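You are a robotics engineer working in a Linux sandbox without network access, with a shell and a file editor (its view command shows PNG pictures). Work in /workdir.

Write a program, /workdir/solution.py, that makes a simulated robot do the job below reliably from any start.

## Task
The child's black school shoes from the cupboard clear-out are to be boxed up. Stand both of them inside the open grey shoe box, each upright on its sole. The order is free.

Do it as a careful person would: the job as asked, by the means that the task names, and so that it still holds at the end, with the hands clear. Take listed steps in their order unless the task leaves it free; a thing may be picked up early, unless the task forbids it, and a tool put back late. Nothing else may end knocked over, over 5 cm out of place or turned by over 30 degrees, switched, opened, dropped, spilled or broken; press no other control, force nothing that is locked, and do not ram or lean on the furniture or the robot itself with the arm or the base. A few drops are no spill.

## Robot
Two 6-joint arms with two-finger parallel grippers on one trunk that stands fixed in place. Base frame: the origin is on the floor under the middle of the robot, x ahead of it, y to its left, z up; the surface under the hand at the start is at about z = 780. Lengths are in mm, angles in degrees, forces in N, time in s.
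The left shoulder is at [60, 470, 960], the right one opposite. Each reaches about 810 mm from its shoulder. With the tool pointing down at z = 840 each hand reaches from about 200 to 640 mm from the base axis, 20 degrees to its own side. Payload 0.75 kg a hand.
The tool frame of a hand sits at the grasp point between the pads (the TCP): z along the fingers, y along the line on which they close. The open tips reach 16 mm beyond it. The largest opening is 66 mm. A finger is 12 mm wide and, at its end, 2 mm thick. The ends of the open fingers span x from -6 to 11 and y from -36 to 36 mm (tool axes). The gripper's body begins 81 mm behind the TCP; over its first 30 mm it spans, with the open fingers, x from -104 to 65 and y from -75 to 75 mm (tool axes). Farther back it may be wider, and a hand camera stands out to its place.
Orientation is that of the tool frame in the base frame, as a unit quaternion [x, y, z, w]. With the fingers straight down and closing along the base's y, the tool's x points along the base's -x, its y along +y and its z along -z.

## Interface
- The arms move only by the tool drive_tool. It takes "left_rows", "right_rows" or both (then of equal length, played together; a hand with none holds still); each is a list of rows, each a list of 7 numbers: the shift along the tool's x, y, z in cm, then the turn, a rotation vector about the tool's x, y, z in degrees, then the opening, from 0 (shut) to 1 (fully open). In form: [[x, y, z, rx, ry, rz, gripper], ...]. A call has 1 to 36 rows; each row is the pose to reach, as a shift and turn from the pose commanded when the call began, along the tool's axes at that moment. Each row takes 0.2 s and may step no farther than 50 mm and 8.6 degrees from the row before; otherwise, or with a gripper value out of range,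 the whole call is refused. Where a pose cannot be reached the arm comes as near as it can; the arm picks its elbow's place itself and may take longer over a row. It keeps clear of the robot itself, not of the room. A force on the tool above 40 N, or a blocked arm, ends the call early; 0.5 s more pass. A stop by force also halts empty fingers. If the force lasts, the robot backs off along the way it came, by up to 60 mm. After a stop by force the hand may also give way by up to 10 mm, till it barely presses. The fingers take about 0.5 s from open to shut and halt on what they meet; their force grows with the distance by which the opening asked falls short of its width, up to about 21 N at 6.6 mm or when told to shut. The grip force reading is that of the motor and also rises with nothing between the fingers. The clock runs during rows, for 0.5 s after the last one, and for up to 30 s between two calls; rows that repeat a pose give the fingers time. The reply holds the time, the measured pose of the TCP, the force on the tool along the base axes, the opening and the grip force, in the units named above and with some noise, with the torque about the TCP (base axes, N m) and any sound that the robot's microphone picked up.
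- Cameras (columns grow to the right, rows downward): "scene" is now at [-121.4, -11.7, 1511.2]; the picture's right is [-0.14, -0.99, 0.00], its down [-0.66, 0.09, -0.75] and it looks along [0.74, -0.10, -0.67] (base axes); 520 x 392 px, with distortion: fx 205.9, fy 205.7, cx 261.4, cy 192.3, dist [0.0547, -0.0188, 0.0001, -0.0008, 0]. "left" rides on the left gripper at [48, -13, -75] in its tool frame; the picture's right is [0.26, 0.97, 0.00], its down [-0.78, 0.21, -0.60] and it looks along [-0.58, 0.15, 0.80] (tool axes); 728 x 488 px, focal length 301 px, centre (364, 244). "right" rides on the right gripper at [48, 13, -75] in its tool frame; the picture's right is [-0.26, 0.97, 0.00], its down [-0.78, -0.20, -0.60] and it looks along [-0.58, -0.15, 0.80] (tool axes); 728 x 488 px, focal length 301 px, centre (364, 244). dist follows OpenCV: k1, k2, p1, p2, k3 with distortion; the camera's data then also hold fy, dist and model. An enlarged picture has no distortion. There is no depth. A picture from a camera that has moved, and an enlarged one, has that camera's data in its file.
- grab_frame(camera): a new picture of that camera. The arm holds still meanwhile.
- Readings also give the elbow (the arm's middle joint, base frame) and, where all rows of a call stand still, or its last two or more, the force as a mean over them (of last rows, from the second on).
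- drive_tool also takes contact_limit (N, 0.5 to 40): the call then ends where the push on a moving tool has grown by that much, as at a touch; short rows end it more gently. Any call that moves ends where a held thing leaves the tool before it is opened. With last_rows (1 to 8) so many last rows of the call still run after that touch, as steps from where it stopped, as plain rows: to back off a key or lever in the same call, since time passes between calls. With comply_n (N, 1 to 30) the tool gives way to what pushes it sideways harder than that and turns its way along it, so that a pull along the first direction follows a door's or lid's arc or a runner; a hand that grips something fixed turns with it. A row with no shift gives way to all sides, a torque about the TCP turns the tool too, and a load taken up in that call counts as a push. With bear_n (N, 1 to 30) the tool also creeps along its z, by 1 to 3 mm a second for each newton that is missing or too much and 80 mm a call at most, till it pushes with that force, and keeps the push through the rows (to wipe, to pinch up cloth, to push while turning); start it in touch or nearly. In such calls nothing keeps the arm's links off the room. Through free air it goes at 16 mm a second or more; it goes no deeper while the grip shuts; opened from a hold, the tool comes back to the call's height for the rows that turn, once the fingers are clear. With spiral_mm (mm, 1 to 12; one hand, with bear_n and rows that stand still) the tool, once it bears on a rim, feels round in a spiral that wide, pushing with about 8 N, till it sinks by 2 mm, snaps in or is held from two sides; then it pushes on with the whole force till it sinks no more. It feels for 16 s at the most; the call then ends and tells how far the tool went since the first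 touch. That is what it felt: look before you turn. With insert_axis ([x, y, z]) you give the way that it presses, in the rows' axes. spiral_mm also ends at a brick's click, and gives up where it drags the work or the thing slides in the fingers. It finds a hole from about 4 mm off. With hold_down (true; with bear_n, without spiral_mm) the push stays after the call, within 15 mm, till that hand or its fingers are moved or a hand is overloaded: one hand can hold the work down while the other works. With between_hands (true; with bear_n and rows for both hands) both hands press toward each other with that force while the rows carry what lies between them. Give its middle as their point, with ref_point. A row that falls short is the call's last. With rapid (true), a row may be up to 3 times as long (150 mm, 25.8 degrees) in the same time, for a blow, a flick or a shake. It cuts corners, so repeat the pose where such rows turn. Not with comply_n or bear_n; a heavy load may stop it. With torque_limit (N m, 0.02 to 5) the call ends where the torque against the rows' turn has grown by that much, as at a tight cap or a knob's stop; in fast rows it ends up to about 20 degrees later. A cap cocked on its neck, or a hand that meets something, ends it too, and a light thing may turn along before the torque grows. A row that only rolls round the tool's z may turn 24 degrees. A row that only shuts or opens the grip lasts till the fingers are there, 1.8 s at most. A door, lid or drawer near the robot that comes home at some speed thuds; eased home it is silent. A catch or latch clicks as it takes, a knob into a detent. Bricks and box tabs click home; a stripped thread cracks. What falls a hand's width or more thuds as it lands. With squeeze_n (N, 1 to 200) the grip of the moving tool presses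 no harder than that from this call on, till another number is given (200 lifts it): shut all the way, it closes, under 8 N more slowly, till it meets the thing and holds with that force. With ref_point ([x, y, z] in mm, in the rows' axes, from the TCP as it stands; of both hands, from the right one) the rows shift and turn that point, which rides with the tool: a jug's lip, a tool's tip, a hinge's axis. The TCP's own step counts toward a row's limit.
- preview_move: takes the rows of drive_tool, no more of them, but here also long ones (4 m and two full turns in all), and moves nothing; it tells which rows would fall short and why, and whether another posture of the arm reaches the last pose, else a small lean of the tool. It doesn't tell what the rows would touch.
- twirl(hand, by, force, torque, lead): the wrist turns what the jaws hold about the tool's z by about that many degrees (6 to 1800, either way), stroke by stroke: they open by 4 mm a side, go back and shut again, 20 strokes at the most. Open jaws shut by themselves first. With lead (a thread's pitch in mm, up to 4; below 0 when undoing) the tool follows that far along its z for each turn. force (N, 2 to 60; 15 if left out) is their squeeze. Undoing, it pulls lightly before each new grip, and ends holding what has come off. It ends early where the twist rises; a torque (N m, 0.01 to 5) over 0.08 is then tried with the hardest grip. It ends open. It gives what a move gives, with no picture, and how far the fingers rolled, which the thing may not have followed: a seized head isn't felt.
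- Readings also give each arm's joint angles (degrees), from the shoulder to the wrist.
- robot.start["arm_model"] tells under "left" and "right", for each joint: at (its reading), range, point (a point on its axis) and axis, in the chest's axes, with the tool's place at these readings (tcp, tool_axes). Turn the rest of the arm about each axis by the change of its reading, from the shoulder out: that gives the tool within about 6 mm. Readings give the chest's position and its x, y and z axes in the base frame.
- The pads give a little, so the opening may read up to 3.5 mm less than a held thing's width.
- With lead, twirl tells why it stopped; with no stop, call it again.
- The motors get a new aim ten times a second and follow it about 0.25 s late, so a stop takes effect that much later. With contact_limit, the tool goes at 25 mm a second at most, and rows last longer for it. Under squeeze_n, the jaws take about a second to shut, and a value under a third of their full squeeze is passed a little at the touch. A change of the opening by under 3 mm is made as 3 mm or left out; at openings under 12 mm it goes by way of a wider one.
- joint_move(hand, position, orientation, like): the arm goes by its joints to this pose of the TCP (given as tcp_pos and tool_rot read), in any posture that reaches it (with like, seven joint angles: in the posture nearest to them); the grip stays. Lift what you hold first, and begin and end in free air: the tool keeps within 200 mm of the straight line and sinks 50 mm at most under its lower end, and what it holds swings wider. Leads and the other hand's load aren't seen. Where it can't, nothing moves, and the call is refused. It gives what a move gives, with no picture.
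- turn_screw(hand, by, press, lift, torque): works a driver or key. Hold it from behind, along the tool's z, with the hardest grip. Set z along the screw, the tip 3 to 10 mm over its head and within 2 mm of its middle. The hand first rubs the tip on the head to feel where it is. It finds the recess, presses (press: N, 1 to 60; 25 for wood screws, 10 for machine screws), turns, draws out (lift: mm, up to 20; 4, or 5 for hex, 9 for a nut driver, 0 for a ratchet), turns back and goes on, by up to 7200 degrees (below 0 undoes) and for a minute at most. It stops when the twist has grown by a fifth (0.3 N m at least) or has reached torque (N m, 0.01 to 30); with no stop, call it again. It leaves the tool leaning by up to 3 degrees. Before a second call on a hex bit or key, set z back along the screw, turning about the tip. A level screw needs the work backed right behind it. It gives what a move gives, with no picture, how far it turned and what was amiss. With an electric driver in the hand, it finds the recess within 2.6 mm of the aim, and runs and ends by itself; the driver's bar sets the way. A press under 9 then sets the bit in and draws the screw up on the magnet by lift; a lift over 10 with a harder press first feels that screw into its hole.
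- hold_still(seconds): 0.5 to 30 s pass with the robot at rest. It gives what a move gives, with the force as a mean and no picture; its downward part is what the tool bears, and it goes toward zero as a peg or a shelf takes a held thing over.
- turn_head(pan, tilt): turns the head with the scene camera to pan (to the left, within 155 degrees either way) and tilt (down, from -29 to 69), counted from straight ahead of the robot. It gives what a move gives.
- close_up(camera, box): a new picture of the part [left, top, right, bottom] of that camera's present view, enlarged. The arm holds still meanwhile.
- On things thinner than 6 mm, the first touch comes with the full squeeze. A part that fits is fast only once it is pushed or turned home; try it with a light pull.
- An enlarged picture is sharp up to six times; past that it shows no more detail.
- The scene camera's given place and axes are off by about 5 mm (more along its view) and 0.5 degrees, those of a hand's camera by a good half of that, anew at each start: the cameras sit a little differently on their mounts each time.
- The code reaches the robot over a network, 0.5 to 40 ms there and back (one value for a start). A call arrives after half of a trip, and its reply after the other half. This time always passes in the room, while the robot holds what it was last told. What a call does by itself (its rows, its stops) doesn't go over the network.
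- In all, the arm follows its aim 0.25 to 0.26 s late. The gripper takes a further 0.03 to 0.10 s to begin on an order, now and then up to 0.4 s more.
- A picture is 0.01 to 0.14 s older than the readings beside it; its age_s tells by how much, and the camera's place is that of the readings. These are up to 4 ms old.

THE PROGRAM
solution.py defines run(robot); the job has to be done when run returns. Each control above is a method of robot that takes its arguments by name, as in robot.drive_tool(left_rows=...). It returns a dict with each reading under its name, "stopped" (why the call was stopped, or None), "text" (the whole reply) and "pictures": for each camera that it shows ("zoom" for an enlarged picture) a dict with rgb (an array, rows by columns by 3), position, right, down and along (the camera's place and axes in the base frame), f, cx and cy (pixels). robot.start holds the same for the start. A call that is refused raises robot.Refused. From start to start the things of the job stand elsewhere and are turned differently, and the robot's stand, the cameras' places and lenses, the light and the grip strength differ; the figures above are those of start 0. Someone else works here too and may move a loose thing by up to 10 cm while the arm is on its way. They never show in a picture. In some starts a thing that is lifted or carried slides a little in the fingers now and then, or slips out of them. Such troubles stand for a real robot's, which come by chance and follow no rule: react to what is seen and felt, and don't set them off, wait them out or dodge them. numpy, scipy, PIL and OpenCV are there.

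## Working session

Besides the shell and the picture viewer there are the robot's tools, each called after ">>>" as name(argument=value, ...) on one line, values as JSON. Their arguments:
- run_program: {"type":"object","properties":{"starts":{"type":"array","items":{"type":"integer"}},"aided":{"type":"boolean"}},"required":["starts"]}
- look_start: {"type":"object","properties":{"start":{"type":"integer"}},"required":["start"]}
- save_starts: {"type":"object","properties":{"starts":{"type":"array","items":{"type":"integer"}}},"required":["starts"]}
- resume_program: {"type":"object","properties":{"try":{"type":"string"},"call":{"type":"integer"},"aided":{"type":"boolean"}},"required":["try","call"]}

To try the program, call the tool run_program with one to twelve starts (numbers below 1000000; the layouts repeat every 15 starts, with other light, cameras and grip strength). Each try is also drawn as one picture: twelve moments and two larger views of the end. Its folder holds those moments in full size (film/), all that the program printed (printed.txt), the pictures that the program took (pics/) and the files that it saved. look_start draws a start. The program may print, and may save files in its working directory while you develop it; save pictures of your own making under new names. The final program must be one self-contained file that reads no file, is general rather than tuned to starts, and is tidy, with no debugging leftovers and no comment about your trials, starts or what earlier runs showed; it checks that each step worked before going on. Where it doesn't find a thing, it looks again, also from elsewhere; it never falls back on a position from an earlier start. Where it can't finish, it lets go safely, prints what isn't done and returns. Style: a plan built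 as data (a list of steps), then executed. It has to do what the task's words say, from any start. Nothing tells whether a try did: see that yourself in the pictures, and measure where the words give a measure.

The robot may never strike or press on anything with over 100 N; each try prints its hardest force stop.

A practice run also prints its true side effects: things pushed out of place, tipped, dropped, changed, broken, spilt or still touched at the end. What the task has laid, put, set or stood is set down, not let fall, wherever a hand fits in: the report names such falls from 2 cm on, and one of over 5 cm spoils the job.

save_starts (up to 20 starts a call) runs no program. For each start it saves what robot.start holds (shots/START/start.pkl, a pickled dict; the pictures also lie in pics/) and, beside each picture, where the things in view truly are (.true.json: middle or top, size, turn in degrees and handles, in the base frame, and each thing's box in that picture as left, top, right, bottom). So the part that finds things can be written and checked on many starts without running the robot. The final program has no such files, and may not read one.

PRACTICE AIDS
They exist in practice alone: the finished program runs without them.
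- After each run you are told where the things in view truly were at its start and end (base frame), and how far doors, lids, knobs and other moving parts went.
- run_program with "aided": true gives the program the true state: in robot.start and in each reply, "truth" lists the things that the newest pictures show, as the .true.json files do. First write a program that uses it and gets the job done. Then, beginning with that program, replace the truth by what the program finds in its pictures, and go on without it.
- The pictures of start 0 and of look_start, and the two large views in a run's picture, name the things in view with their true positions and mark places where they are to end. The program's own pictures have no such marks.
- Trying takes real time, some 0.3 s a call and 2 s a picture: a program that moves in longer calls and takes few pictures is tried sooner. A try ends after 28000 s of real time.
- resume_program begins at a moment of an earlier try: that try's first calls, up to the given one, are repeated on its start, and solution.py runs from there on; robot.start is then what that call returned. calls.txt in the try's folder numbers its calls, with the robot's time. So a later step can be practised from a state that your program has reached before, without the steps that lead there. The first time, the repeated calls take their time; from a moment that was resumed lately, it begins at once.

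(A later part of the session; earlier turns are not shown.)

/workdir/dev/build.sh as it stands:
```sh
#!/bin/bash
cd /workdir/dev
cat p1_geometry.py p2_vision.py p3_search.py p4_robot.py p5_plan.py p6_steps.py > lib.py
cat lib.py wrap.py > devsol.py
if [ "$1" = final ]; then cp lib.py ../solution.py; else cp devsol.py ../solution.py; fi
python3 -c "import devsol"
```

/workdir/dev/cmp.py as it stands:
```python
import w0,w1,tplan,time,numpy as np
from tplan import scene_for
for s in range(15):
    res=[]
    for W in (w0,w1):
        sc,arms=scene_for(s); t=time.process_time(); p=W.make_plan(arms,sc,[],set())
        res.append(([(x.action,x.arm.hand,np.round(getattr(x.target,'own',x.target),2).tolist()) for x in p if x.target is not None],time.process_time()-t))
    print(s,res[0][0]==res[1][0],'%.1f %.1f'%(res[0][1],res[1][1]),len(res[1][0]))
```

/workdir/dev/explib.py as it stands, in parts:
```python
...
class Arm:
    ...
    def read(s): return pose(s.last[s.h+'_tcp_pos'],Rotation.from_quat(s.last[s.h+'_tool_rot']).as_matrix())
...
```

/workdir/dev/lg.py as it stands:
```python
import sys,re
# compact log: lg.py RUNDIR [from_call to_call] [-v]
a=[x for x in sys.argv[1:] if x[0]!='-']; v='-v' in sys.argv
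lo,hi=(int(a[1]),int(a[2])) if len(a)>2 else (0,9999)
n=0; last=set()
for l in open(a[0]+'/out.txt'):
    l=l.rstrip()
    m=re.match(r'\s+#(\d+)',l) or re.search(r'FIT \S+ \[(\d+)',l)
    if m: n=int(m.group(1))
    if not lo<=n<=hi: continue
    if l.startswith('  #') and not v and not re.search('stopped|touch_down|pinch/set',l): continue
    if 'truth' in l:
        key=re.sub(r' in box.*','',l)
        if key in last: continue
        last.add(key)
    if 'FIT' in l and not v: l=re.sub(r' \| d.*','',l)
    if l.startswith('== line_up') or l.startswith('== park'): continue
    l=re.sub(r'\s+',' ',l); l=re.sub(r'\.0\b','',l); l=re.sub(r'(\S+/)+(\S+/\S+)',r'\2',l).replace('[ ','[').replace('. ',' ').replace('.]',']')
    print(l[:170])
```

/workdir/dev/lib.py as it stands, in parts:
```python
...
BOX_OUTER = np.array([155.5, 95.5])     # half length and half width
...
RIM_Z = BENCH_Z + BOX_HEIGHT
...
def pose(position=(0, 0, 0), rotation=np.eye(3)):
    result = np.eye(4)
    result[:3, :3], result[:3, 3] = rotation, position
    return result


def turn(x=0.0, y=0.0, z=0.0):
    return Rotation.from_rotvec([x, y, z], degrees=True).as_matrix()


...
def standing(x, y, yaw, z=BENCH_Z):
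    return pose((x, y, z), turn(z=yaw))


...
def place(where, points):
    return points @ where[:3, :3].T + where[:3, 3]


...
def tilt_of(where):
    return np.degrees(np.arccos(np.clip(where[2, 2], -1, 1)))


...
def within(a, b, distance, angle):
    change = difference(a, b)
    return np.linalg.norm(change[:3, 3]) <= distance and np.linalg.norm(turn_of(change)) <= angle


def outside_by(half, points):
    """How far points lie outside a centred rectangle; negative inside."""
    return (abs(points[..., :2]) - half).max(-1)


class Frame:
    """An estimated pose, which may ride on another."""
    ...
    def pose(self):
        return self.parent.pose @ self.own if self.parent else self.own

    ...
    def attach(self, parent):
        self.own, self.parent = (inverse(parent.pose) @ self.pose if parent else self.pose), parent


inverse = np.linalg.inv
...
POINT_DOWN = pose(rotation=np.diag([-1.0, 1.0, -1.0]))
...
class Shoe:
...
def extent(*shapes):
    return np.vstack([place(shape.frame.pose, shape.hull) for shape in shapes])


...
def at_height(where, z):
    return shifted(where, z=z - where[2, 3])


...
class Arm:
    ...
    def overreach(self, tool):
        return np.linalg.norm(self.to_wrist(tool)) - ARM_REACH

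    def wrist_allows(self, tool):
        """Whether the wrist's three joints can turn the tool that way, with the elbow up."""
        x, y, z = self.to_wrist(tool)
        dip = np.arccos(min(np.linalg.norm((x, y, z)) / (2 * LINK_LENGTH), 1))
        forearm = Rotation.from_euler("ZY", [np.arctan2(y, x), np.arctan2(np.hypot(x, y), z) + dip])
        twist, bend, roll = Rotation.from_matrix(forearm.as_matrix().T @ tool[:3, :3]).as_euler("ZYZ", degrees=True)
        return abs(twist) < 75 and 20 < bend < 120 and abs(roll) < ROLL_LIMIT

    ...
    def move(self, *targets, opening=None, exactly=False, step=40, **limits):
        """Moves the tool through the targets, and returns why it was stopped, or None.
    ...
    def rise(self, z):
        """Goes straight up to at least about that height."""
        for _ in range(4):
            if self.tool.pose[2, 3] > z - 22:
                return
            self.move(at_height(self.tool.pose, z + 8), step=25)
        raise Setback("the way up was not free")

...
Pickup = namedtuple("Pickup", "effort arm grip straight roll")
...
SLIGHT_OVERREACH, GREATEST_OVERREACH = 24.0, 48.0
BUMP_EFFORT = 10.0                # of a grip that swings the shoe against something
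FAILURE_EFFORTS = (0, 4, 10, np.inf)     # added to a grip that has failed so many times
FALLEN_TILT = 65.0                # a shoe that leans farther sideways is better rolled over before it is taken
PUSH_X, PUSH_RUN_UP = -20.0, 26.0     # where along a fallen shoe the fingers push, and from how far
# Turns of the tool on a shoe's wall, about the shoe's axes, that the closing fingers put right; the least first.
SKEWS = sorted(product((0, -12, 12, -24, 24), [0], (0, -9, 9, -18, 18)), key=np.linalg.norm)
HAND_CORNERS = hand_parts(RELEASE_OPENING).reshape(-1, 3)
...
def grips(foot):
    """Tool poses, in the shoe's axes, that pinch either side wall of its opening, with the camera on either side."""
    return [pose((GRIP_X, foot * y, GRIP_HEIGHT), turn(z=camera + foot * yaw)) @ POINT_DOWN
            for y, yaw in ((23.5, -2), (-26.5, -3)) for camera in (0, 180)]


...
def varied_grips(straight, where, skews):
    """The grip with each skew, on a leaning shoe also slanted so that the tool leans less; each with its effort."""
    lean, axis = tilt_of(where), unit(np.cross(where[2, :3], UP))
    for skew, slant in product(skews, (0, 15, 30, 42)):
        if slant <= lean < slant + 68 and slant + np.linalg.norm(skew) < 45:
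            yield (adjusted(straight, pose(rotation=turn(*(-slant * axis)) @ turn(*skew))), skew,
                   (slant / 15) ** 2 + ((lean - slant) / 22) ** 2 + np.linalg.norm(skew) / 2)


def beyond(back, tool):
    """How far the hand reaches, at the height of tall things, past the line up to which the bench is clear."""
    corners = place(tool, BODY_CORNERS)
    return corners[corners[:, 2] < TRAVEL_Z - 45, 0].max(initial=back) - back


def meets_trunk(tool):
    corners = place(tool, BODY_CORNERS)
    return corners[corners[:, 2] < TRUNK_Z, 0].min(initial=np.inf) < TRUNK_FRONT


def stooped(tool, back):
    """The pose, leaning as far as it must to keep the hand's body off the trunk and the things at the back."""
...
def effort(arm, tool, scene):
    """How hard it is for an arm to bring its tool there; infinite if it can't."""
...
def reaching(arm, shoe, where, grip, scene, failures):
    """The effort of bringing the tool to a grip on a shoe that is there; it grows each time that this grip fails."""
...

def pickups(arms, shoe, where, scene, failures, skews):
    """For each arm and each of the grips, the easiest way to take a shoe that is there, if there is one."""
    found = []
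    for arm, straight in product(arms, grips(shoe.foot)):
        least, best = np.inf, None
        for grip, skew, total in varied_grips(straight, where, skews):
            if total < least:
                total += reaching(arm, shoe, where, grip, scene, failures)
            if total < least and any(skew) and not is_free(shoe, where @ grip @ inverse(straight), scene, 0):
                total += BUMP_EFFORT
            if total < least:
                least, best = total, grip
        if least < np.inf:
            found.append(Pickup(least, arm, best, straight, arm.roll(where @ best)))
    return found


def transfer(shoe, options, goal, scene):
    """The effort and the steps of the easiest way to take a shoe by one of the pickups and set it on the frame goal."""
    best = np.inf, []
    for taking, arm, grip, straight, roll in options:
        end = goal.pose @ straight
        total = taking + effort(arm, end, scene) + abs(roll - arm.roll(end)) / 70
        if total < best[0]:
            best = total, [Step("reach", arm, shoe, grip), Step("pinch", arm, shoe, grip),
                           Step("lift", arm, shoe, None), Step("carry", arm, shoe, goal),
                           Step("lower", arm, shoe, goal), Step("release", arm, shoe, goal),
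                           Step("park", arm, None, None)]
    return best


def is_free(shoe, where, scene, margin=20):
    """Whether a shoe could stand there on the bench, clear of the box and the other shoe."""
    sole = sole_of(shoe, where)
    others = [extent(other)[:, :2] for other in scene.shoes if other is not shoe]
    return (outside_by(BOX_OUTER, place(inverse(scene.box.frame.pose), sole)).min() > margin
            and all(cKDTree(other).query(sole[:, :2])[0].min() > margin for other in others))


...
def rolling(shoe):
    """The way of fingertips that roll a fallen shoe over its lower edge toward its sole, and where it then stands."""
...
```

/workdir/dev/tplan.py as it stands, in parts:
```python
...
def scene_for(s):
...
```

```bash
cd /workdir/dev; python3 - <<'EOF'
s=open('p5_plan.py').read()
def rep(a,b):
    global s
    assert s.count(a)==1,(a,s.count(a))
    s=s.replace(a,b)
def between(a,b,new):
    global s
    i=s.index(a); j=s.index(b,i); s=s[:i]+new+s[j:]
rep("(0, -12, 12, -24, 24), [0]","(0, -12, 12), [0]")
rep("""turn(*skew))), skew,
""","""turn(*skew))),
""")
rep("""BUMP_EFFORT = 10.0                # of a grip that swings the shoe against something
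""","""BUMP_EFFORT = 10.0                # of a grip that swings the shoe against something
INWARD_LEAN = 13.0                # if the tool leans farther over a shoe's opening, a finger lands on the far wall
""")
between("def pickups","def transfer",'''def fumbling(shoe, where, grip, straight, scene):
    """The effort added to a grip where a finger may meet the shoe's far wall, or closing may cause a bump."""
    tool = inverse(where) @ stooped(where @ grip, scene.back)
    inward = np.degrees(np.arcsin(tool[1, 2] * np.sign(grip[1, 3])))
    bumps = not within(tool, straight, 5, 6) and not is_free(shoe, where @ tool @ inverse(straight), scene, 0)
    return 2 * max(inward - INWARD_LEAN, 0) + BUMP_EFFORT * bumps


def pickups(arms, shoe, where, scene, failures, skews):
    """For each arm and each of the grips, the easiest way to take a shoe that is there, if there is one."""
    found = []
    for arm, straight in product(arms, grips(shoe.foot)):
        least, best = np.inf, None
        for grip, total in varied_grips(straight, where, skews):
            if total < least:
                total += reaching(arm, shoe, where, grip, scene, failures)
            if total < least:
                total += fumbling(shoe, where, grip, straight, scene)
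            if total < least:
                least, best = total, grip
        if least < np.inf:
            found.append(Pickup(least, arm, best, straight, arm.roll(where @ best)))
    return found


''')
open('p5_plan.py','w').write(s)
EOF
./build.sh; cp keep_solution.py ../solution.py; awk 'length>120' lib.py; cp lib.py w1.py; (python3 mc2.py w1 pick 0 2000 > mc_b.txt 2>&1 &); python3 cmp.py | tr '\n' ';'; cat > why4.py <<'EOF'
from tplan import *
sc,arms=scene_for(0); sc.box.frame.own=standing(409,-43.4,80.6); sc.back=529; sc.front=233
sc.shoes=[Shoe(Frame(standing(375.7,-1.6,72.7,784)),-1),Shoe(Frame(np.eye(4)),1)]; sc.shoes[0].frame.attach(sc.box.frame)
sh=sc.shoes[1]
for roll in (98.7,-98.7):
    sh.frame.own=pose((386.9,211.3,825.7),turn(z=144.3)@turn(x=roll))
    stroke,landing=rolling(sh); print('up',sh.frame.pose[:3,2],stroke[:2],landing[:3,3],is_free(sh,landing,sc,-12))
    x,y,_=stroke[1]-stroke[0]
    for cam in (0,180):
        t=pose(stroke[0],turn(z=np.degrees(np.arctan2(y,x))+cam))@POINT_DOWN; a=arms[0]; t=stooped(t,sc.back)
        c=place(t,HAND_CORNERS); fw=outside_by(BOX_OUTER,place(inverse(sc.box.frame.pose),c))
        print(f"[l{tilt_of(t@POINT_DOWN):.0f} r{a.roll(t):.0f} o{a.overreach(t):.0f} w{int(a.wrist_allows(t))} b{beyond(sc.back,t):.0f} rim{np.minimum(10-fw,RIM_Z+12-c[:,2]).max():.0f} t{int(meets_trunk(t))}]",effort(a,t,sc),fw.min())
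    print(pickups(arms,sh,sh.frame.pose,sc,[],SKEWS))
EOF
python3 why4.py; cat slips.py; sleep 30; cat mc_b.txt
```

```text
0 True 1.5 1.2 10;1 True 0.0 0.0 10;2 True 5.6 2.9 15;3 True 5.0 2.9 10;4 True 0.8 1.0 10;5 True 0.1 0.0 10;6 True 2.1 1.6 10;7 True 3.7 2.4 15;8 True 3.5 2.6 10;9 True 0.0 0.0 10;10 True 2.7 1.4 10;11 True 0.1 0.0 10;12 True 2.2 1.2 10;13 True 1.4 1.4 10;14 True 0.0 0.0 10;up [ 0.6  0.8 -0.2] [[454.8 271.5 842.7]
 [443.1 255.2 842.7]] [358.2 171.3 789.5] False
[l0 r-99 o-132 w1 b2 rim-47 t0] 0.28916089374548903 56.99640580414231
[l0 r81 o-132 w1 b9 rim-83 t0] 1.1505614050943223 93.28859016156903
[Pickup(effort=np.float64(20.711508332890105), arm=<lib.Arm object at 0x7f6727655940>, grip=array([[ -1. ,   0. ,   0. , -45. ],
       [  0. ,   0.7,  -0.7,  23.5],
       [ -0. ,  -0.7,  -0.7,  43. ],
       [  0. ,   0. ,   0. ,   1. ]]), straight=array([[ -1. ,   0. ,   0. , -45. ],
       [  0. ,   1. ,   0. ,  23.5],
       [  0. ,   0. ,  -1. ,  43. ],
       [  0. ,   0. ,   0. ,   1. ]]), roll=np.float64(174.684225339342)), Pickup(effort=np.float64(22.865313168575888), arm=<lib.Arm object at 0x7f6727655940>, grip=array([[  1. ,  -0. ,   0. , -45. ],
       [ -0. ,  -0.7,  -0.7,  23.5],
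       [  0. ,   0.7,  -0.7,  43. ],
       [  0. ,   0. ,   0. ,   1. ]]), straight=array([[  1. ,  -0. ,   0. , -45. ],
       [ -0. ,  -1. ,   0. ,  23.5],
       [  0. ,   0. ,  -1. ,  43. ],
       [  0. ,   0. ,   0. ,   1. ]]), roll=np.float64(-5.315774660658036))]
up [-0.6 -0.8 -0.2] [[351.  127.  849.9]
 [362.6 143.2 849.9]] [415.4 251.  788.8] True
[l0 r104 o-123 w1 b0 rim22 t0] inf -52.497466488396185
[l0 r-76 o-123 w1 b0 rim22 t0] inf -52.497466488396185
[]
import re,glob,numpy as np
for f in sorted(glob.glob('../runs/*/out.txt')):
    L=open(f).read().split('\n')
    for i,l in enumerate(L):
        if 'left the tool' in l and 'lift' in l:
            # belief before
            b=[x for x in L[:i] if 'belief' in x][-1]
            g=[x for x in L[:i] if x.startswith('== pinch')][-1]
            foot=b.split()[1]
            nxt=[x for x in L[i:] if x.startswith('== plan')]
            if not nxt: continue
            j=i+[k for k,x in enumerate(L[i:]) if x.startswith('== plan')][0]
            a=[x for x in L[j:j+60] if 'belief '+foot+' ' in x]
            num=lambda s:[float(v) for v in re.findall(r'-?\d+\.?\d*',s)]
            if not a: print(f,'lost'); continue
            B,A=num(b)[1:6],num(a[0])[1:6]
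            c,s=np.cos(np.radians(B[3])),np.sin(np.radians(B[3]))
            d=np.array(A[:2])-B[:2]
            z=num(l.split('[')[1].split(']')[0])[2]
            print(f.split('/')[2],foot,'z',z,'grip',g[9:60],'along %.0f across %.0f dyaw %.0f tilt %.0f'%(d@[c,s],d@[-s,c],(A[3]-B[3]+180)%360-180,A[4]))
81 1 moved [452. 154.] 97 gap 4.0 [l0 r139 o-57 w1 b5 rim35 t0] [l0 r-41 o-57 w1 b5 rim34 t0] [l25 r134 o-87 w1 b13 rim43 t0] [l25 r-46 o-87 w1 b13 rim43 t0]
1 2000 [0.0, 0.0, 1.7, 5.6, 7.8, 999.0]
```

```bash
cd /workdir/dev; python3 slips.py | awk '{print $1,$2,$3,$4,$(NF-7),$(NF-6),$(NF-5),$(NF-4),$(NF-3),$(NF-2),$(NF-1),$NF}' | grep -E "^0(2|3)"; grep -l "SETBACK the shoe slipped" ../runs/02[0-9]*/out.txt ../runs/030*/out.txt | wc -l; ls -d ../runs/02[0-9]* ../runs/030* | wc -l
```

```text
023_start37 1 z 917.1 along -7 across -5 dyaw 2 tilt 0
023_start37 -1 z 901.9 along 1 across 8 dyaw 0 tilt 0
023_start37 -1 z 965.9 along -36 across -10 dyaw -4 tilt 0
023_start38 -1 z 901.7 along -10 across -11 dyaw -0 tilt 0
024_start9 1 z 907.6 along -14 across 3 dyaw 4 tilt 0
025_start39 1 z 903.9 along -13 across 4 dyaw 4 tilt 0
025_start47 1 z 921.9 along -18 across -16 dyaw -7 tilt 0
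025_start47 1 z 937.8 along -26 across -10 dyaw 1 tilt 0
025_start47 -1 z 916.7 along -13 across -5 dyaw -1 tilt 0
025_start57 1 z 963.3 along -46 across 0 dyaw 3 tilt 0
027_start7 1 z 921.7 along -13 across 8 dyaw -1 tilt 0
028_start59 1 z 906.5 along -6 across -6 dyaw -5 tilt 0
028_start59 -1 z 954.4 along -36 across -4 dyaw 1 tilt 0
028_start60 1 z 922.0 along -6 across -3 dyaw -4 tilt 0
028_start61 1 z 909.6 along -15 across 2 dyaw 2 tilt 0
028_start65 1 z 963.5 along -48 across 20 dyaw -14 tilt 0
028_start65 1 z 927.4 along -23 across -0 dyaw 2 tilt 0
19
78awk: cmd. line:1: (FILENAME=- FNR=32) fatal: attempt to access field -5
```

```bash
cd /workdir/dev; cat > exp_strain.py <<'EOF'

STRAIN_EFFORT = -45.0
_pickups = pickups
def pickups(*a):
    global STRAIN_EFFORT
    keep = STRAIN_EFFORT
    if a[-1] is SKEWS: STRAIN_EFFORT = 40.0
    try: return _pickups(*a)
    finally: STRAIN_EFFORT = keep
_mp = make_plan
def make_plan(arms, scene, *a):
    global RELAY_EFFORT, STRAIN_EFFORT
    STRAIN_EFFORT, RELAY_EFFORT = (-25.0, 100.0) if scene.box.frame.pose[1, 3] < -130 else (-45.0, 200.0)
    plan = _mp(arms, scene, *a)
    for st in plan:
        if st.action == 'reach': grip = st.target
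        if st.action == 'carry': print(st.arm.hand, 'overreach', round(st.arm.overreach(st.target.pose @ grip)), 'box' if st.target.parent else 'bench')
    return plan
EOF
cat devsol.py exp_strain.py > ../solution.py; cat lib.py exp_strain.py > w2.py; python3 - <<'EOF'
import w2
from tplan import scene_for
for s in range(15):
    sc,arms=scene_for(s); print('--',s); w2.make_plan(arms,sc,[],set())
EOF
```

```text
-- 0
right overreach -87 box
left overreach 31 box
-- 1
right overreach 37 box
left overreach 35 box
-- 2
left overreach -147 bench
right overreach -119 box
right overreach -115 box
-- 3
left overreach 44 box
right overreach 26 box
-- 4
right overreach -70 box
left overreach 29 box
-- 5
right overreach -59 box
left overreach -67 box
-- 6
left overreach 27 box
right overreach 37 box
-- 7
left overreach 25 bench
right overreach -83 box
right overreach -82 box
-- 8
left overreach -26 box
right overreach 43 box
-- 9
left overreach -11 box
right overreach 35 box
-- 10
left overreach -14 box
right overreach -85 box
-- 11
left overreach -27 box
right overreach 33 box
-- 12
left overreach -28 box
right overreach -45 box
-- 13
left overreach 45 box
right overreach 36 box
-- 14
right overreach -85 box
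left overreach 34 box
```

>>> run_program(starts=[120,121,123,124,126,127,128,129,131,133,134], aided=true)

```text
start 120: the program ran to its end; ended at 121 s after 124 calls; force stops 0; side effects: none; picture: runs/033_start120/film.png
truly, at the start (base frame, mm): school shoe middle [385.0, 275.0, 815.0], turned 169.0 degrees; shoe box top [410.0, -41.0, 784.0], turned -99.0 degrees; school shoe middle [350.0, -331.0, 815.0], turned 150.0 degrees; shoe box middle [410.0, -41.0, 838.0], turned -99.0 degrees; trainer middle [645.0, -346.0, 836.0], turned 179.0 degrees; trainer middle [645.0, -459.0, 836.0], turned -178.0 degrees
truly, at the end (base frame, mm): school shoe middle [380.0, 5.0, 819.0], turned 72.0 degrees; shoe box top [410.0, -40.0, 784.0], turned -99.0 degrees; school shoe middle [442.0, -78.0, 819.0], turned -108.0 degrees
right overreach -90 box
left overreach 31 box
Setback: the shoe is not where it should be
right overreach -7 box
left overreach 38 box
Both shoes stand in the box.

start 121: the program ran to its end; ended at 108 s after 110 calls; force stops 0; side effects: none; picture: runs/033_start121/film.png
truly, at the start (base frame, mm): school shoe middle [422.0, 288.0, 815.0], turned -54.0 degrees; shoe box top [431.0, -8.0, 784.0], turned -3.0 degrees; school shoe middle [435.0, -348.0, 815.0], turned 90.0 degrees; shoe box middle [431.0, -8.0, 838.0], turned -3.0 degrees; trainer middle [695.0, -346.0, 836.0], turned 179.0 degrees; trainer middle [695.0, -459.0, 836.0], turned -178.0 degrees
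truly, at the end (base frame, mm): school shoe middle [463.0, -43.0, 819.0], turned 6.0 degrees; shoe box top [429.0, -3.0, 784.0], turned -3.0 degrees; school shoe middle [399.0, 40.0, 819.0], turned -176.0 degrees
right overreach 40 box
left overreach 27 box
Both shoes stand in the box.

start 123: the program ran to its end; ended at 107 s after 109 calls; force stops 0; side effects: none; picture: runs/033_start123/film.png
truly, at the start (base frame, mm): school shoe middle [534.0, 212.0, 815.0], turned 95.0 degrees; shoe box top [420.0, -52.0, 784.0], turned -7.0 degrees; school shoe middle [383.0, -509.0, 815.0], turned -75.0 degrees; shoe box middle [420.0, -52.0, 838.0], turned -7.0 degrees
truly, at the end (base frame, mm): school shoe middle [391.0, -10.0, 819.0], turned -177.0 degrees; shoe box top [421.0, -49.0, 784.0], turned -7.0 degrees; school shoe middle [448.0, -92.0, 819.0], turned 1.0 degrees
right overreach -51 box
left overreach 42 box
Both shoes stand in the box.

start 124: the program ran to its end; ended at 112 s after 112 calls; force stops 0; side effects: none; picture: runs/033_start124/film.png
truly, at the start (base frame, mm): school shoe middle [360.0, 220.0, 815.0], turned -98.0 degrees; shoe box top [335.0, -68.0, 784.0], turned 89.0 degrees; school shoe middle [314.0, -428.0, 815.0], turned -137.0 degrees; shoe box middle [335.0, -68.0, 838.0], turned 89.0 degrees; trainer middle [595.0, -346.0, 836.0], turned 179.0 degrees; trainer middle [595.0, -459.0, 836.0], turned -178.0 degrees; smooth leather loafer middle [600.0, -591.0, 823.0], turned 179.0 degrees
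truly, at the end (base frame, mm): school shoe middle [298.0, -35.0, 819.0], turned 82.0 degrees; shoe box top [334.0, -66.0, 784.0], turned 89.0 degrees; school shoe middle [370.0, -104.0, 819.0], turned -99.0 degrees
right overreach -77 box
left overreach 28 box
Both shoes stand in the box.

start 126: the program ran to its end; ended at 128 s after 128 calls; force stops 0; side effects: none; picture: runs/033_start126/film.png
truly, at the start (base frame, mm): school shoe middle [413.0, 329.0, 815.0], turned 178.0 degrees; shoe box top [382.0, 80.0, 784.0], turned 102.0 degrees; school shoe middle [387.0, -311.0, 815.0], turned 122.0 degrees; shoe box middle [382.0, 80.0, 838.0], turned 102.0 degrees; trainer middle [645.0, -296.0, 836.0], turned 179.0 degrees; trainer middle [645.0, -409.0, 836.0], turned -178.0 degrees; keep box middle [790.0, -65.0, 865.0], turned -90.0 degrees
truly, at the end (base frame, mm): school shoe middle [424.0, 55.0, 819.0], turned -84.0 degrees; shoe box top [382.0, 79.0, 784.0], turned 102.0 degrees; school shoe middle [341.0, 100.0, 819.0], turned 95.0 degrees
left overreach -81 box
right overreach 37 box
Setback: the shoe is not where it should be
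left overreach -81 box
right overreach 37 box
Both shoes stand in the box.

start 127: the program ran to its end; ended at 221 s after 212 calls; force stops 0; side effects: none; picture: runs/033_start127/film.png
truly, at the start (base frame, mm): school shoe middle [431.0, 262.0, 815.0], turned 76.0 degrees; shoe box top [426.0, -139.0, 784.0], turned -172.0 degrees; school shoe middle [353.0, -431.0, 815.0], turned 97.0 degrees; shoe box middle [426.0, -139.0, 838.0], turned -172.0 degrees; trainer middle [695.0, -396.0, 836.0], turned 179.0 degrees; trainer middle [695.0, -509.0, 836.0], turned -178.0 degrees
truly, at the end (base frame, mm): school shoe middle [466.0, -170.0, 819.0], turned 16.0 degrees; school shoe middle [390.0, -106.0, 819.0], turned -165.0 degrees
left overreach -62 bench
right overreach -85 box
right overreach -88 box
Setback: the shoe is not where it should be
left overreach -38 bench
right overreach -85 box
right overreach -88 box
Setback: the way up was not free
right overreach -107 box
right overreach -65 box
Both shoes stand in the box.

start 128: the program ran to its end; ended at 112 s after 109 calls; force stops 0; side effects: none; picture: runs/033_start128/film.png
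truly, at the start (base frame, mm): school shoe middle [488.0, 313.0, 815.0], turned -81.0 degrees; shoe box top [436.0, 52.0, 784.0], turned -172.0 degrees; school shoe middle [464.0, -417.0, 815.0], turned -111.0 degrees; shoe box middle [436.0, 52.0, 838.0], turned -172.0 degrees; trainer middle [695.0, -296.0, 836.0], turned 179.0 degrees
truly, at the end (base frame, mm): school shoe middle [396.0, 81.0, 819.0], turned -164.0 degrees; shoe box top [436.0, 52.0, 784.0], turned -172.0 degrees; school shoe middle [472.0, 15.0, 819.0], turned 15.0 degrees
left overreach -25 box
right overreach 43 box
Both shoes stand in the box.

start 129: the program ran to its end; ended at 111 s after 123 calls; force stops 0; side effects: none; picture: runs/033_start129/film.png
truly, at the start (base frame, mm): school shoe middle [345.0, 307.0, 815.0], turned -21.0 degrees; shoe box top [407.0, 14.0, 784.0], turned -105.0 degrees; school shoe middle [360.0, -391.0, 815.0], turned 151.0 degrees; shoe box middle [407.0, 14.0, 838.0], turned -105.0 degrees; trainer middle [645.0, -296.0, 836.0], turned 179.0 degrees
truly, at the end (base frame, mm): school shoe middle [455.0, 44.0, 819.0], turned 82.0 degrees; shoe box top [407.0, 14.0, 784.0], turned -105.0 degrees; school shoe middle [369.0, -19.0, 819.0], turned 91.0 degrees
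right overreach -61 box
left overreach 25 box
Setback: the shoe is not where it should be
left overreach 27 box
Both shoes stand in the box.

start 131: the program ran to its end; ended at 111 s after 110 calls; force stops 0; side effects: none; picture: runs/033_start131/film.png
truly, at the start (base frame, mm): school shoe middle [422.0, 330.0, 815.0], turned -44.0 degrees; shoe box top [371.0, -4.0, 784.0], turned -77.0 degrees; school shoe middle [333.0, -382.0, 815.0], turned 51.0 degrees; shoe box middle [371.0, -4.0, 838.0], turned -77.0 degrees; trainer middle [645.0, -296.0, 836.0], turned 179.0 degrees; trainer middle [645.0, -409.0, 836.0], turned -178.0 degrees; smooth leather loafer middle [650.0, -541.0, 823.0], turned 179.0 degrees; keep box middle [790.0, -65.0, 865.0], turned -90.0 degrees; charity box middle [790.0, 270.0, 865.0], turned -90.0 degrees
truly, at the end (base frame, mm): school shoe middle [336.0, -58.0, 819.0], turned -68.0 degrees; shoe box top [364.0, -13.0, 784.0], turned -76.0 degrees; school shoe middle [387.0, 32.0, 819.0], turned -61.0 degrees
left overreach -32 box
right overreach 32 box
Both shoes stand in the box.

start 133: the program ran to its end; ended at 131 s after 129 calls; force stops 0; side effects: none; picture: runs/033_start133/film.png
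truly, at the start (base frame, mm): school shoe middle [438.0, 297.0, 815.0], turned -10.0 degrees; shoe box top [401.0, -41.0, 784.0], turned 84.0 degrees; school shoe middle [314.0, -415.0, 815.0], turned 100.0 degrees; trainer middle [645.0, -346.0, 836.0], turned 179.0 degrees; trainer middle [645.0, -459.0, 836.0], turned -178.0 degrees; shoe box middle [401.0, -41.0, 838.0], turned 84.0 degrees; smooth leather loafer middle [650.0, -591.0, 823.0], turned 179.0 degrees; keep box middle [790.0, -115.0, 865.0], turned -90.0 degrees
truly, at the end (base frame, mm): school shoe middle [442.0, -87.0, 819.0], turned -102.0 degrees; shoe box top [402.0, -44.0, 784.0], turned 84.0 degrees; school shoe middle [376.0, -2.0, 819.0], turned -97.0 degrees
left overreach 46 box
right overreach 36 box
Setback: the shoe is not where it should be
left overreach 46 box
right overreach 36 box
Both shoes stand in the box.

start 134: the program ran to its end; ended at 128 s after 127 calls; force stops 0; side effects: none; picture: runs/033_start134/film.png
truly, at the start (base frame, mm): school shoe middle [386.0, 205.0, 815.0], turned -124.0 degrees; shoe box top [374.0, -62.0, 784.0], turned -16.0 degrees; school shoe middle [355.0, -424.0, 815.0], turned 64.0 degrees; shoe box middle [374.0, -62.0, 838.0], turned -16.0 degrees; trainer middle [645.0, -396.0, 836.0], turned 179.0 degrees; trainer middle [645.0, -509.0, 836.0], turned -178.0 degrees
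truly, at the end (base frame, mm): school shoe middle [349.0, -20.0, 819.0], turned 170.0 degrees; shoe box top [372.0, -60.0, 784.0], turned -16.0 degrees; school shoe middle [395.0, -104.0, 819.0], turned -8.0 degrees
right overreach -79 box
left overreach 27 box
Setback: the shoe is not where it should be
right overreach -80 box
left overreach 28 box
Both shoes stand in the box.
```

```bash
cd /workdir/dev; cp keep_solution.py ../solution.py; python3 lg.py ../runs/033_start127 -v > /tmp/l.txt; grep -n "way up" /tmp/l.txt; n=$(grep -n "way up" /tmp/l.txt | cut -d: -f1); sed -n "$((n-28)),$((n+22))p" /tmp/l.txt | cut -c1-175
```

```text
125:!!!! SETBACK the way up was not free
 FIT release [64, 65] Shoe 1 0.91 [0.97, 0.88] [368 84.9 779.2] yaw 97.3 tilt 0.6 | d [-0.2 -0.8 -0.8 0.5 0.4 -0.9] [-0.4 -1.4 -3.6 0.6 -1.1 0.2] 0.1s
 belief 1 [368 84.9 780 ] yaw 97.3 tilt 0 in box [-16.3 220 -0 ] yaw 89.2 tilt 0
 truth [377, 76, 815] 97 0 [780, 850] in box [18.6 -219.7] -91 ([426, -139], -172)
 #66 t=63.4 move/drive left 3 [408.9 43 1010.9] F [15.6, -17.9, 2.9] w 18 0.1
 #67 t=66.6 move/drive left 13 [241.7 478.4 1078.6] F [9.5, -0.3, 4.1] w 18 0
== reach right 1 [-45 -26.5 43 ] yaw -3 tilt 0
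 #68 t=71 move/drive right 19 [394.5 30.2 940.6] F [-14.5, -19.8, -3.3] w 32.9 0
 FIT reach/sight_shoe [69] Shoe 1 0.95 [0.95] [370.3 84.1 780 ] yaw 98.6 tilt 0 | d [-5.2 2 -3.4 0.4 2.9 -0.5] [2.3 -0.9 0 -0 -0 1.2] 0.0s
 #70 t=72.4 move/drive right 4 [403.9 33.9 921.5] F [-8.9, -15.1, 0] w 32.9 0.1
 #71 t=73.6 move/drive right 3 [404.4 34.9 904 ] F [-0.3, -1.5, 4.7] w 32.9 0.1
 #72 t=74.7 move/drive right 3 [403.5 34.8 883.1] F [-13.1, -19.9, -1.6] w 32.9 0
 #73 t=75.8 move/drive right 2 [403.5 35.7 876.4] F [-13.8, -19.8, -1.2] w 32.9 0.1
 FIT reach/sight_shoe [74] Shoe 1 0.95 [0.95] [370.1 83.8 780 ] yaw 98.6 tilt 0 | d [0.4 0.5 0.8 0.5 -0.3 -0.2] [-0.2 -0.2 -0 -0 0 0.1] 0.0s
 belief 1 [370.1 83.8 780 ] yaw 98.6 tilt 0 in box [-14.4 218.6 -0 ] yaw 90.6 tilt 0
== pinch right 1 [-45 -26.5 43 ] yaw -3 tilt 0
 #75 t=77 move/drive right 3 [402.7 34.7 855.8] F [-16, -23.2, -1.2] w 32.9 0
 #76 t=78.2 move/drive right 3 [403 35.2 839.3] F [-5.5, -7.9, 3.5] w 32.9 0
 #77 t=79.4 move/drive right 3 [404.4 35.4 823.9] F [-9.8, -14.9, 2.4] w 32.9 0.1
 #78 t=80.7 set_fingers/drive right 3 [405 35.7 824.2] F [-12.1, -18.1, 2.9] w 3.4 31.3
 FIT pinch [79] Shoe 1 0.82 [0.82] [367.3 83.6 780 ] yaw 98.2 tilt 1.1 | d [-2.8 -0.2 -0 -0 -1.1 -0.4] 0.1s
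 belief 1 [367.3 83.6 780 ] yaw 98.2 tilt 1.1 in box [-17.2 218.8 -0 ] yaw 90.1 tilt 1.1
 truth [372, 76, 816] 98 1 [780, 851] in box [23.6 -220.4] -90 ([426, -139], -172)
== lift right 1
 #80 t=83.4 move/drive right 10 [394.6 14.9 1001.3] F [1.5, 0.2, -10.2] w 2.8 32.4
 #81 t=84.1 move/drive right 1 [393.8 11.3 1008.8] F [6.7, 9.6, -5.3] w 2.8 32
 #82 t=84.9 move/drive right 1 [393.9 7.6 1008.7] F [2.7, 3.2, -7.9] w 2.8 32.3
 #83 t=85.6 move/drive right 1 [393.9 5 1009 ] F [8.1, 10.5, -4.3] w 2.8 31.3
 #84 t=86.4 move/drive right 1 [393.5 1.7 1011.2] F [3.2, 4, -7.7] w 2.8 31.7
!!!! SETBACK the way up was not free
 belief 1 [360.1 51.3 966.3] yaw 97.2 tilt 6.8 in box [-28.9 187.8 186.3] yaw 89.1 tilt 6.8
 truth [359, 43, 998] 99 11 [954, 1042] in box [41 -189.6] -89 ([426, -139], -172)
== recover
 #85 t=87.7 move/drive right 4 [386.6 3.2 1027.5] F [5.5, 10.5, -2.3] w 2.8 32
 FIT sight_load/sight_box [87] Box 0.87 [0.87] [415.2 -130.6 780 ] yaw 8.1 tilt 0 | d [0.1 0 0 0 -0 0 ] 0.0s
 FIT put_back/sight_load [86, 87] Shoe 1 0.85 [0.65, 0.92] [350.9 54.2 980.2] yaw 100.1 tilt 10.9 | d [-2.7 0.2 -3.1 0.4 -4 2.2] [-2.1 0.3 -3.2 0 0.1 1.2] 0.1s
 #88 t=89.4 move/drive right 4 [389.8 8.9 1022.7] F [-14.1, -20.4, -8] w 2.8 31.9
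 #89 t=90.7 move/drive right 4 [394.3 16.2 1001.4] F [-7.9, -10.7, -2.6] w 2.8 31.8
 #90 t=92.1 move/drive right 4 [399.3 23.3 982.4] F [0.8, 1.4, 4.4] w 2.8 31.6
 #91 t=93.4 move/drive right 4 [402.4 25.5 959.8] F [-2.2, -3.5, 2.1] w 2.8 32.2
 #92 t=94.6 move/drive right 3 [405.5 32.1 941 ] F [-0.4, 1.7, 3.9] w 2.8 31.7
 #93 t=95.7 move/drive right 3 [405.6 32.4 918.9] F [-10.5, -17.8, -3.2] w 2.8 32
 #94 t=96.9 move/drive right 3 [406.5 34.8 900.9] F [-3.2, -5, 1.9] w 2.8 32.4
 #95 t=98 move/drive right 3 [405.6 35 880 ] F [-17.2, -24.5, -4.2] w 2.8 31.9
 #96 t=99.4 move/drive right 3 [406.4 36.6 863 ] F [-8.5, -10.8, 0.9] w 2.8 32.5
 #97 t=100.5 move/drive right 3 [407.6 36.1 847.6] F [-1.6, -2.5, 1.2] w 2.8 32.3
 #98 t=101.5 move/drive right 8 [407 33.8 841.2] F [-11.1, -17.5, -5.5] w 2.8 31.7 8 stopped in row 2 (right hand): the force on the tool changed by as much as
 #99 t=102.3 move/drive right 1 [407.8 33 845.8] F [6.3, 10.4, 0] w 2.8 31.8
 #100 t=104.4 move/drive right 8 [411.3 30.7 826.1] F [-14.6, -22.5, 3.7] w 3.1 32.3 35
 #101 t=105.2 move/drive right 1 [410.9 29.8 828.7] F [-12.2, -17.8, -3.4] w 2.8 32.1
 #102 t=106.5 set_fingers/drive right 3 [411.1 29.6 829 ] F [-8.8, -12.8, -2.1] w 18 0
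 #103 t=108.7 move/drive right 8 [400.9 13.1 1006.8] F [0.3, 0.7, -7.4] w 18 0.1
```

```bash
cd /workdir/dev; python3 - <<'EOF'
s=open('p4_robot.py').read()
a='''        for _ in range(4):
            if self.tool.pose[2, 3] > z - 22:
                return
            self.move(at_height(self.tool.pose, z + 8), step=25)
'''
b='''        for attempt in range(4):
            if self.tool.pose[2, 3] > z - 22:
                return
            self.move(at_height(self.tool.pose, z + 8), step=25, exactly=attempt > 0)
'''
assert a in s
open('p4_robot.py','w').write(s.replace(a,b))
EOF
./build.sh final; awk 'length>120' ../solution.py; cp ../solution.py keep_solution.py; python3 re201.py | grep -v pic | head -4; cp lib.py w1.py; python3 - <<'EOF'
# layout-6-like perception noise on all 15 layouts: is there always a first grip for each shoe?
from tplan import *
rng=np.random.default_rng(0); bad=0; E=[]
for s in range(15):
    for k in range(60):
        sc,arms=scene_for(s); d=pose((rng.normal(0,8),rng.normal(0,6),0),turn(z=rng.normal(0,.7)))
        for t in [sc.box,*sc.shoes]: t.frame.own=d@t.frame.own@standing(*rng.normal(0,2,2),rng.normal(0,1.5),0)
        sc.back=extent(sc.box,*sc.shoes)[:,0].max()
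        for sh in sc.shoes:
            e=min([p.effort for p in pickups(arms,sh,sh.frame.pose,sc,[],SKEWS)],default=np.inf); E.append(e)
print(np.percentile(E,[50,90,99,100]))
EOF
md5sum ../solution.py
```

```text
box [376.7  79.1 780. ] -78.3856433866219 back 514.4588209716804 front 224.0 448.0 -760.0
-1 [ 378.4 -311.6  780. ] 121.51010131848868 1.7075472925031877e-06
1 [411.5 329.  780. ] 177.00927181193342 8.537736462515939e-07
[('reach', 'left'), ('pinch', 'left'), ('lift', 'left'), ('carry', 'left'), ('lower', 'left'), ('release', 'left'), ('park', 'left'), ('reach', 'right'), ('pinch', 'right'), ('lift', 'right'), ('carry', 'right'), ('lower', 'right'), ('release', 'right'), ('park', 'right')]
[0.  0.  5.7 7. ]
d0097cf5fa5846fdfbac5d65f4c22faa  ../solution.py
```

>>> run_program(starts=[300,301,302,303,304,305,306,307,308,309,310,311])

```text
start 300: the program ran to its end; ended at 125 s after 128 calls; force stops 0; side effects: none; picture: runs/034_start300/film.png
truly, at the start (base frame, mm): school shoe middle [385.0, 275.0, 815.0], turned 169.0 degrees; shoe box top [410.0, -41.0, 784.0], turned -99.0 degrees; school shoe middle [350.0, -331.0, 815.0], turned 150.0 degrees; shoe box middle [410.0, -41.0, 838.0], turned -99.0 degrees; trainer middle [645.0, -346.0, 836.0], turned 179.0 degrees; trainer middle [645.0, -459.0, 836.0], turned -178.0 degrees; keep box middle [790.0, -115.0, 865.0], turned -90.0 degrees; charity box middle [790.0, 220.0, 865.0], turned -90.0 degrees; smooth leather loafer middle [650.0, -591.0, 823.0], turned 179.0 degrees
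truly, at the end (base frame, mm): school shoe middle [372.0, -70.0, 819.0], turned -92.0 degrees; shoe box top [410.0, -41.0, 784.0], turned -99.0 degrees; school shoe middle [457.0, -12.0, 819.0], turned 87.0 degrees
Setback: the shoe is not where it should be
Both shoes stand in the box.

start 301: the program ran to its end; ended at 112 s after 112 calls; force stops 0; side effects: none; picture: runs/034_start301/film.png
truly, at the start (base frame, mm): school shoe middle [422.0, 288.0, 815.0], turned -54.0 degrees; shoe box top [431.0, -8.0, 784.0], turned -3.0 degrees; school shoe middle [435.0, -348.0, 815.0], turned 90.0 degrees; shoe box middle [431.0, -8.0, 838.0], turned -3.0 degrees; trainer middle [695.0, -346.0, 836.0], turned 179.0 degrees
truly, at the end (base frame, mm): school shoe middle [465.0, 30.0, 819.0], turned -10.0 degrees; shoe box top [430.0, -9.0, 784.0], turned -3.0 degrees; school shoe middle [397.0, -41.0, 819.0], turned 168.0 degrees
Both shoes stand in the box.

start 302: the program ran to its end; ended at 164 s after 167 calls; force stops 0; side effects: none; picture: runs/034_start302/film.png
truly, at the start (base frame, mm): school shoe middle [396.0, 269.0, 815.0], turned -115.0 degrees; shoe box top [388.0, -149.0, 784.0], turned -173.0 degrees; school shoe middle [341.0, -446.0, 815.0], turned -160.0 degrees; shoe box middle [388.0, -149.0, 838.0], turned -173.0 degrees; trainer middle [645.0, -396.0, 836.0], turned 179.0 degrees; trainer middle [645.0, -509.0, 836.0], turned -178.0 degrees
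truly, at the end (base frame, mm): school shoe middle [419.0, -106.0, 819.0], turned 0.0 degrees; shoe box top [391.0, -149.0, 784.0], turned -173.0 degrees; school shoe middle [362.0, -190.0, 819.0], turned 179.0 degrees
Setback: the shoe is not where it should be
Both shoes stand in the box.

start 303: the program ran to its end; ended at 111 s after 111 calls; force stops 0; side effects: none; picture: runs/034_start303/film.png
truly, at the start (base frame, mm): school shoe middle [534.0, 212.0, 815.0], turned 95.0 degrees; shoe box top [420.0, -52.0, 784.0], turned -7.0 degrees; school shoe middle [383.0, -509.0, 815.0], turned -75.0 degrees; shoe box middle [420.0, -52.0, 838.0], turned -7.0 degrees; trainer middle [695.0, -396.0, 836.0], turned 179.0 degrees; trainer middle [695.0, -509.0, 836.0], turned -178.0 degrees; smooth leather loafer middle [700.0, -641.0, 823.0], turned 179.0 degrees
truly, at the end (base frame, mm): school shoe middle [377.0, -77.0, 819.0], turned -24.0 degrees; school shoe middle [460.0, -20.0, 819.0], turned -10.0 degrees
Both shoes stand in the box.

start 304: the program ran to its end; ended at 97 s after 108 calls; force stops 0; side effects: none; picture: runs/034_start304/film.png
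truly, at the start (base frame, mm): school shoe middle [360.0, 220.0, 815.0], turned -98.0 degrees; shoe box top [335.0, -68.0, 784.0], turned 90.0 degrees; school shoe middle [314.0, -427.0, 815.0], turned -137.0 degrees; shoe box middle [335.0, -68.0, 838.0], turned 90.0 degrees; trainer middle [595.0, -346.0, 836.0], turned 179.0 degrees; trainer middle [595.0, -459.0, 836.0], turned -178.0 degrees; smooth leather loafer middle [600.0, -591.0, 823.0], turned 179.0 degrees; keep box middle [740.0, -115.0, 865.0], turned -90.0 degrees; charity box middle [740.0, 220.0, 865.0], turned -90.0 degrees
truly, at the end (base frame, mm): school shoe middle [309.0, -29.0, 819.0], turned -107.0 degrees; school shoe middle [379.0, -109.0, 819.0], turned -98.0 degrees
Both shoes stand in the box.

start 305: the program ran to its end; ended at 177 s after 179 calls; force stops 0; side effects: none; picture: runs/034_start305/film.png
truly, at the start (base frame, mm): school shoe middle [381.0, 292.0, 815.0], turned -46.0 degrees; shoe box top [325.0, -51.0, 784.0], turned -75.0 degrees; school shoe middle [288.0, -400.0, 815.0], turned -70.0 degrees; shoe box middle [325.0, -51.0, 838.0], turned -75.0 degrees; trainer middle [595.0, -346.0, 836.0], turned 179.0 degrees; trainer middle [595.0, -459.0, 836.0], turned -178.0 degrees; keep box middle [740.0, -115.0, 865.0], turned -90.0 degrees; charity box middle [740.0, 220.0, 865.0], turned -90.0 degrees
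truly, at the end (base frame, mm): school shoe middle [279.0, -28.0, 819.0], turned 98.0 degrees; shoe box top [326.0, -51.0, 784.0], turned -75.0 degrees; school shoe middle [374.0, -77.0, 819.0], turned -83.0 degrees
Setback: the shoe slipped out of the fingers
Setback: the shoe slipped out
Both shoes stand in the box.

start 306: the program ran to its end; ended at 120 s after 114 calls; force stops 0; side effects: none; picture: runs/034_start306/film.png
truly, at the start (base frame, mm): school shoe middle [413.0, 329.0, 815.0], turned 178.0 degrees; shoe box top [382.0, 80.0, 784.0], turned 102.0 degrees; school shoe middle [387.0, -311.0, 815.0], turned 122.0 degrees; shoe box middle [382.0, 80.0, 838.0], turned 102.0 degrees; trainer middle [645.0, -296.0, 836.0], turned 179.0 degrees; trainer middle [645.0, -409.0, 836.0], turned -178.0 degrees; keep box middle [790.0, -65.0, 865.0], turned -90.0 degrees
truly, at the end (base frame, mm): school shoe middle [415.0, 125.0, 819.0], turned 110.0 degrees; shoe box top [382.0, 80.0, 784.0], turned 102.0 degrees; school shoe middle [365.0, 37.0, 819.0], turned 120.0 degrees
Both shoes stand in the box.

start 307: the program ran to its end; ended at 161 s after 158 calls; force stops 0; side effects: none; picture: runs/034_start307/film.png
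truly, at the start (base frame, mm): school shoe middle [431.0, 262.0, 815.0], turned 76.0 degrees; shoe box top [426.0, -139.0, 784.0], turned -172.0 degrees; school shoe middle [353.0, -431.0, 815.0], turned 97.0 degrees; shoe box middle [426.0, -139.0, 838.0], turned -172.0 degrees; trainer middle [695.0, -396.0, 836.0], turned 179.0 degrees
truly, at the end (base frame, mm): school shoe middle [454.0, -97.0, 819.0], turned 0.0 degrees; shoe box top [426.0, -138.0, 784.0], turned -172.0 degrees; school shoe middle [394.0, -182.0, 819.0], turned 180.0 degrees
Both shoes stand in the box.

start 308: the program ran to its end; ended at 112 s after 112 calls; force stops 0; side effects: none; picture: runs/034_start308/film.png
truly, at the start (base frame, mm): school shoe middle [488.0, 313.0, 815.0], turned -81.0 degrees; shoe box top [436.0, 52.0, 784.0], turned -172.0 degrees; school shoe middle [464.0, -417.0, 815.0], turned -111.0 degrees; shoe box middle [436.0, 52.0, 838.0], turned -172.0 degrees; trainer middle [695.0, -296.0, 836.0], turned 179.0 degrees; trainer middle [695.0, -409.0, 836.0], turned -178.0 degrees
truly, at the end (base frame, mm): school shoe middle [470.0, 100.0, 819.0], turned 0.0 degrees; shoe box top [436.0, 52.0, 784.0], turned -172.0 degrees; school shoe middle [397.0, 4.0, 819.0], turned 12.0 degrees
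Both shoes stand in the box.

start 309: the program ran to its end; ended at 100 s after 111 calls; force stops 0; side effects: none; picture: runs/034_start309/film.png
truly, at the start (base frame, mm): school shoe middle [345.0, 307.0, 815.0], turned -21.0 degrees; shoe box top [407.0, 14.0, 784.0], turned -105.0 degrees; school shoe middle [360.0, -391.0, 815.0], turned 151.0 degrees; shoe box middle [407.0, 14.0, 838.0], turned -105.0 degrees; trainer middle [645.0, -296.0, 836.0], turned 179.0 degrees
truly, at the end (base frame, mm): school shoe middle [375.0, 64.0, 819.0], turned 67.0 degrees; shoe box top [407.0, 15.0, 784.0], turned -105.0 degrees; school shoe middle [442.0, -34.0, 819.0], turned 79.0 degrees
Both shoes stand in the box.

start 310: the program ran to its end; ended at 157 s after 155 calls; force stops 0; side effects: none; picture: runs/034_start310/film.png
truly, at the start (base frame, mm): school shoe middle [438.0, 248.0, 815.0], turned 34.0 degrees; shoe box top [371.0, -117.0, 784.0], turned -89.0 degrees; school shoe middle [401.0, -415.0, 815.0], turned 122.0 degrees; shoe box middle [371.0, -117.0, 838.0], turned -89.0 degrees; trainer middle [645.0, -396.0, 836.0], turned 179.0 degrees; trainer middle [645.0, -509.0, 836.0], turned -178.0 degrees
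truly, at the end (base frame, mm): school shoe middle [343.0, -79.0, 819.0], turned -105.0 degrees; school shoe middle [419.0, -157.0, 819.0], turned -97.0 degrees
Setback: the shoe has slid too far in the fingers
Both shoes stand in the box.

start 311: the program ran to its end; ended at 105 s after 109 calls; force stops 0; side effects: none; picture: runs/034_start311/film.png
truly, at the start (base frame, mm): school shoe middle [422.0, 330.0, 815.0], turned -44.0 degrees; shoe box top [371.0, -4.0, 784.0], turned -77.0 degrees; school shoe middle [333.0, -382.0, 815.0], turned 51.0 degrees; shoe box middle [371.0, -4.0, 838.0], turned -77.0 degrees; trainer middle [645.0, -296.0, 836.0], turned 179.0 degrees
truly, at the end (base frame, mm): school shoe middle [424.0, -31.0, 819.0], turned -86.0 degrees; shoe box top [374.0, -4.0, 784.0], turned -77.0 degrees; school shoe middle [339.0, 27.0, 819.0], turned 95.0 degrees
Both shoes stand in the box.
```

```bash
cd /workdir/dev; cat > ends.py <<'EOF'
import glob,sys,cv2,numpy as np
ims=[]
for d in sorted(glob.glob(f'../runs/{sys.argv[1]}')):
    P=sorted(glob.glob(d+'/pics/*.png')); h=[p for p in P if 'left' in p or 'right' in p][-1]; z=P[-1]
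    pair=[]
    for p in (h,):
        im=cv2.imread(p); im=(255*(im/255.)**.6).astype(np.uint8); im=cv2.resize(im,(400,268)); cv2.putText(im,d.split('_')[-1],(4,20),0,.7,(0,255,255),2); ims.append(im)
while len(ims)%4: ims.append(0*ims[0])
cv2.imwrite('a.png',np.vstack([np.hstack(ims[i:i+4]) for i in range(0,len(ims),4)]))
EOF
python3 ends.py '034_*'; ls ../runs/034_start305/film; grep -n -iE "thud|left the|stop" ../runs/034_start305/calls.txt | head
```

```text
00_0s.png
01_13s.png
02_24s.png
03_41s.png
04_54s.png
05_71s.png
06_83s.png
07_102s.png
08_115s.png
09_138s.png
10_154s.png
11_177s.png
```

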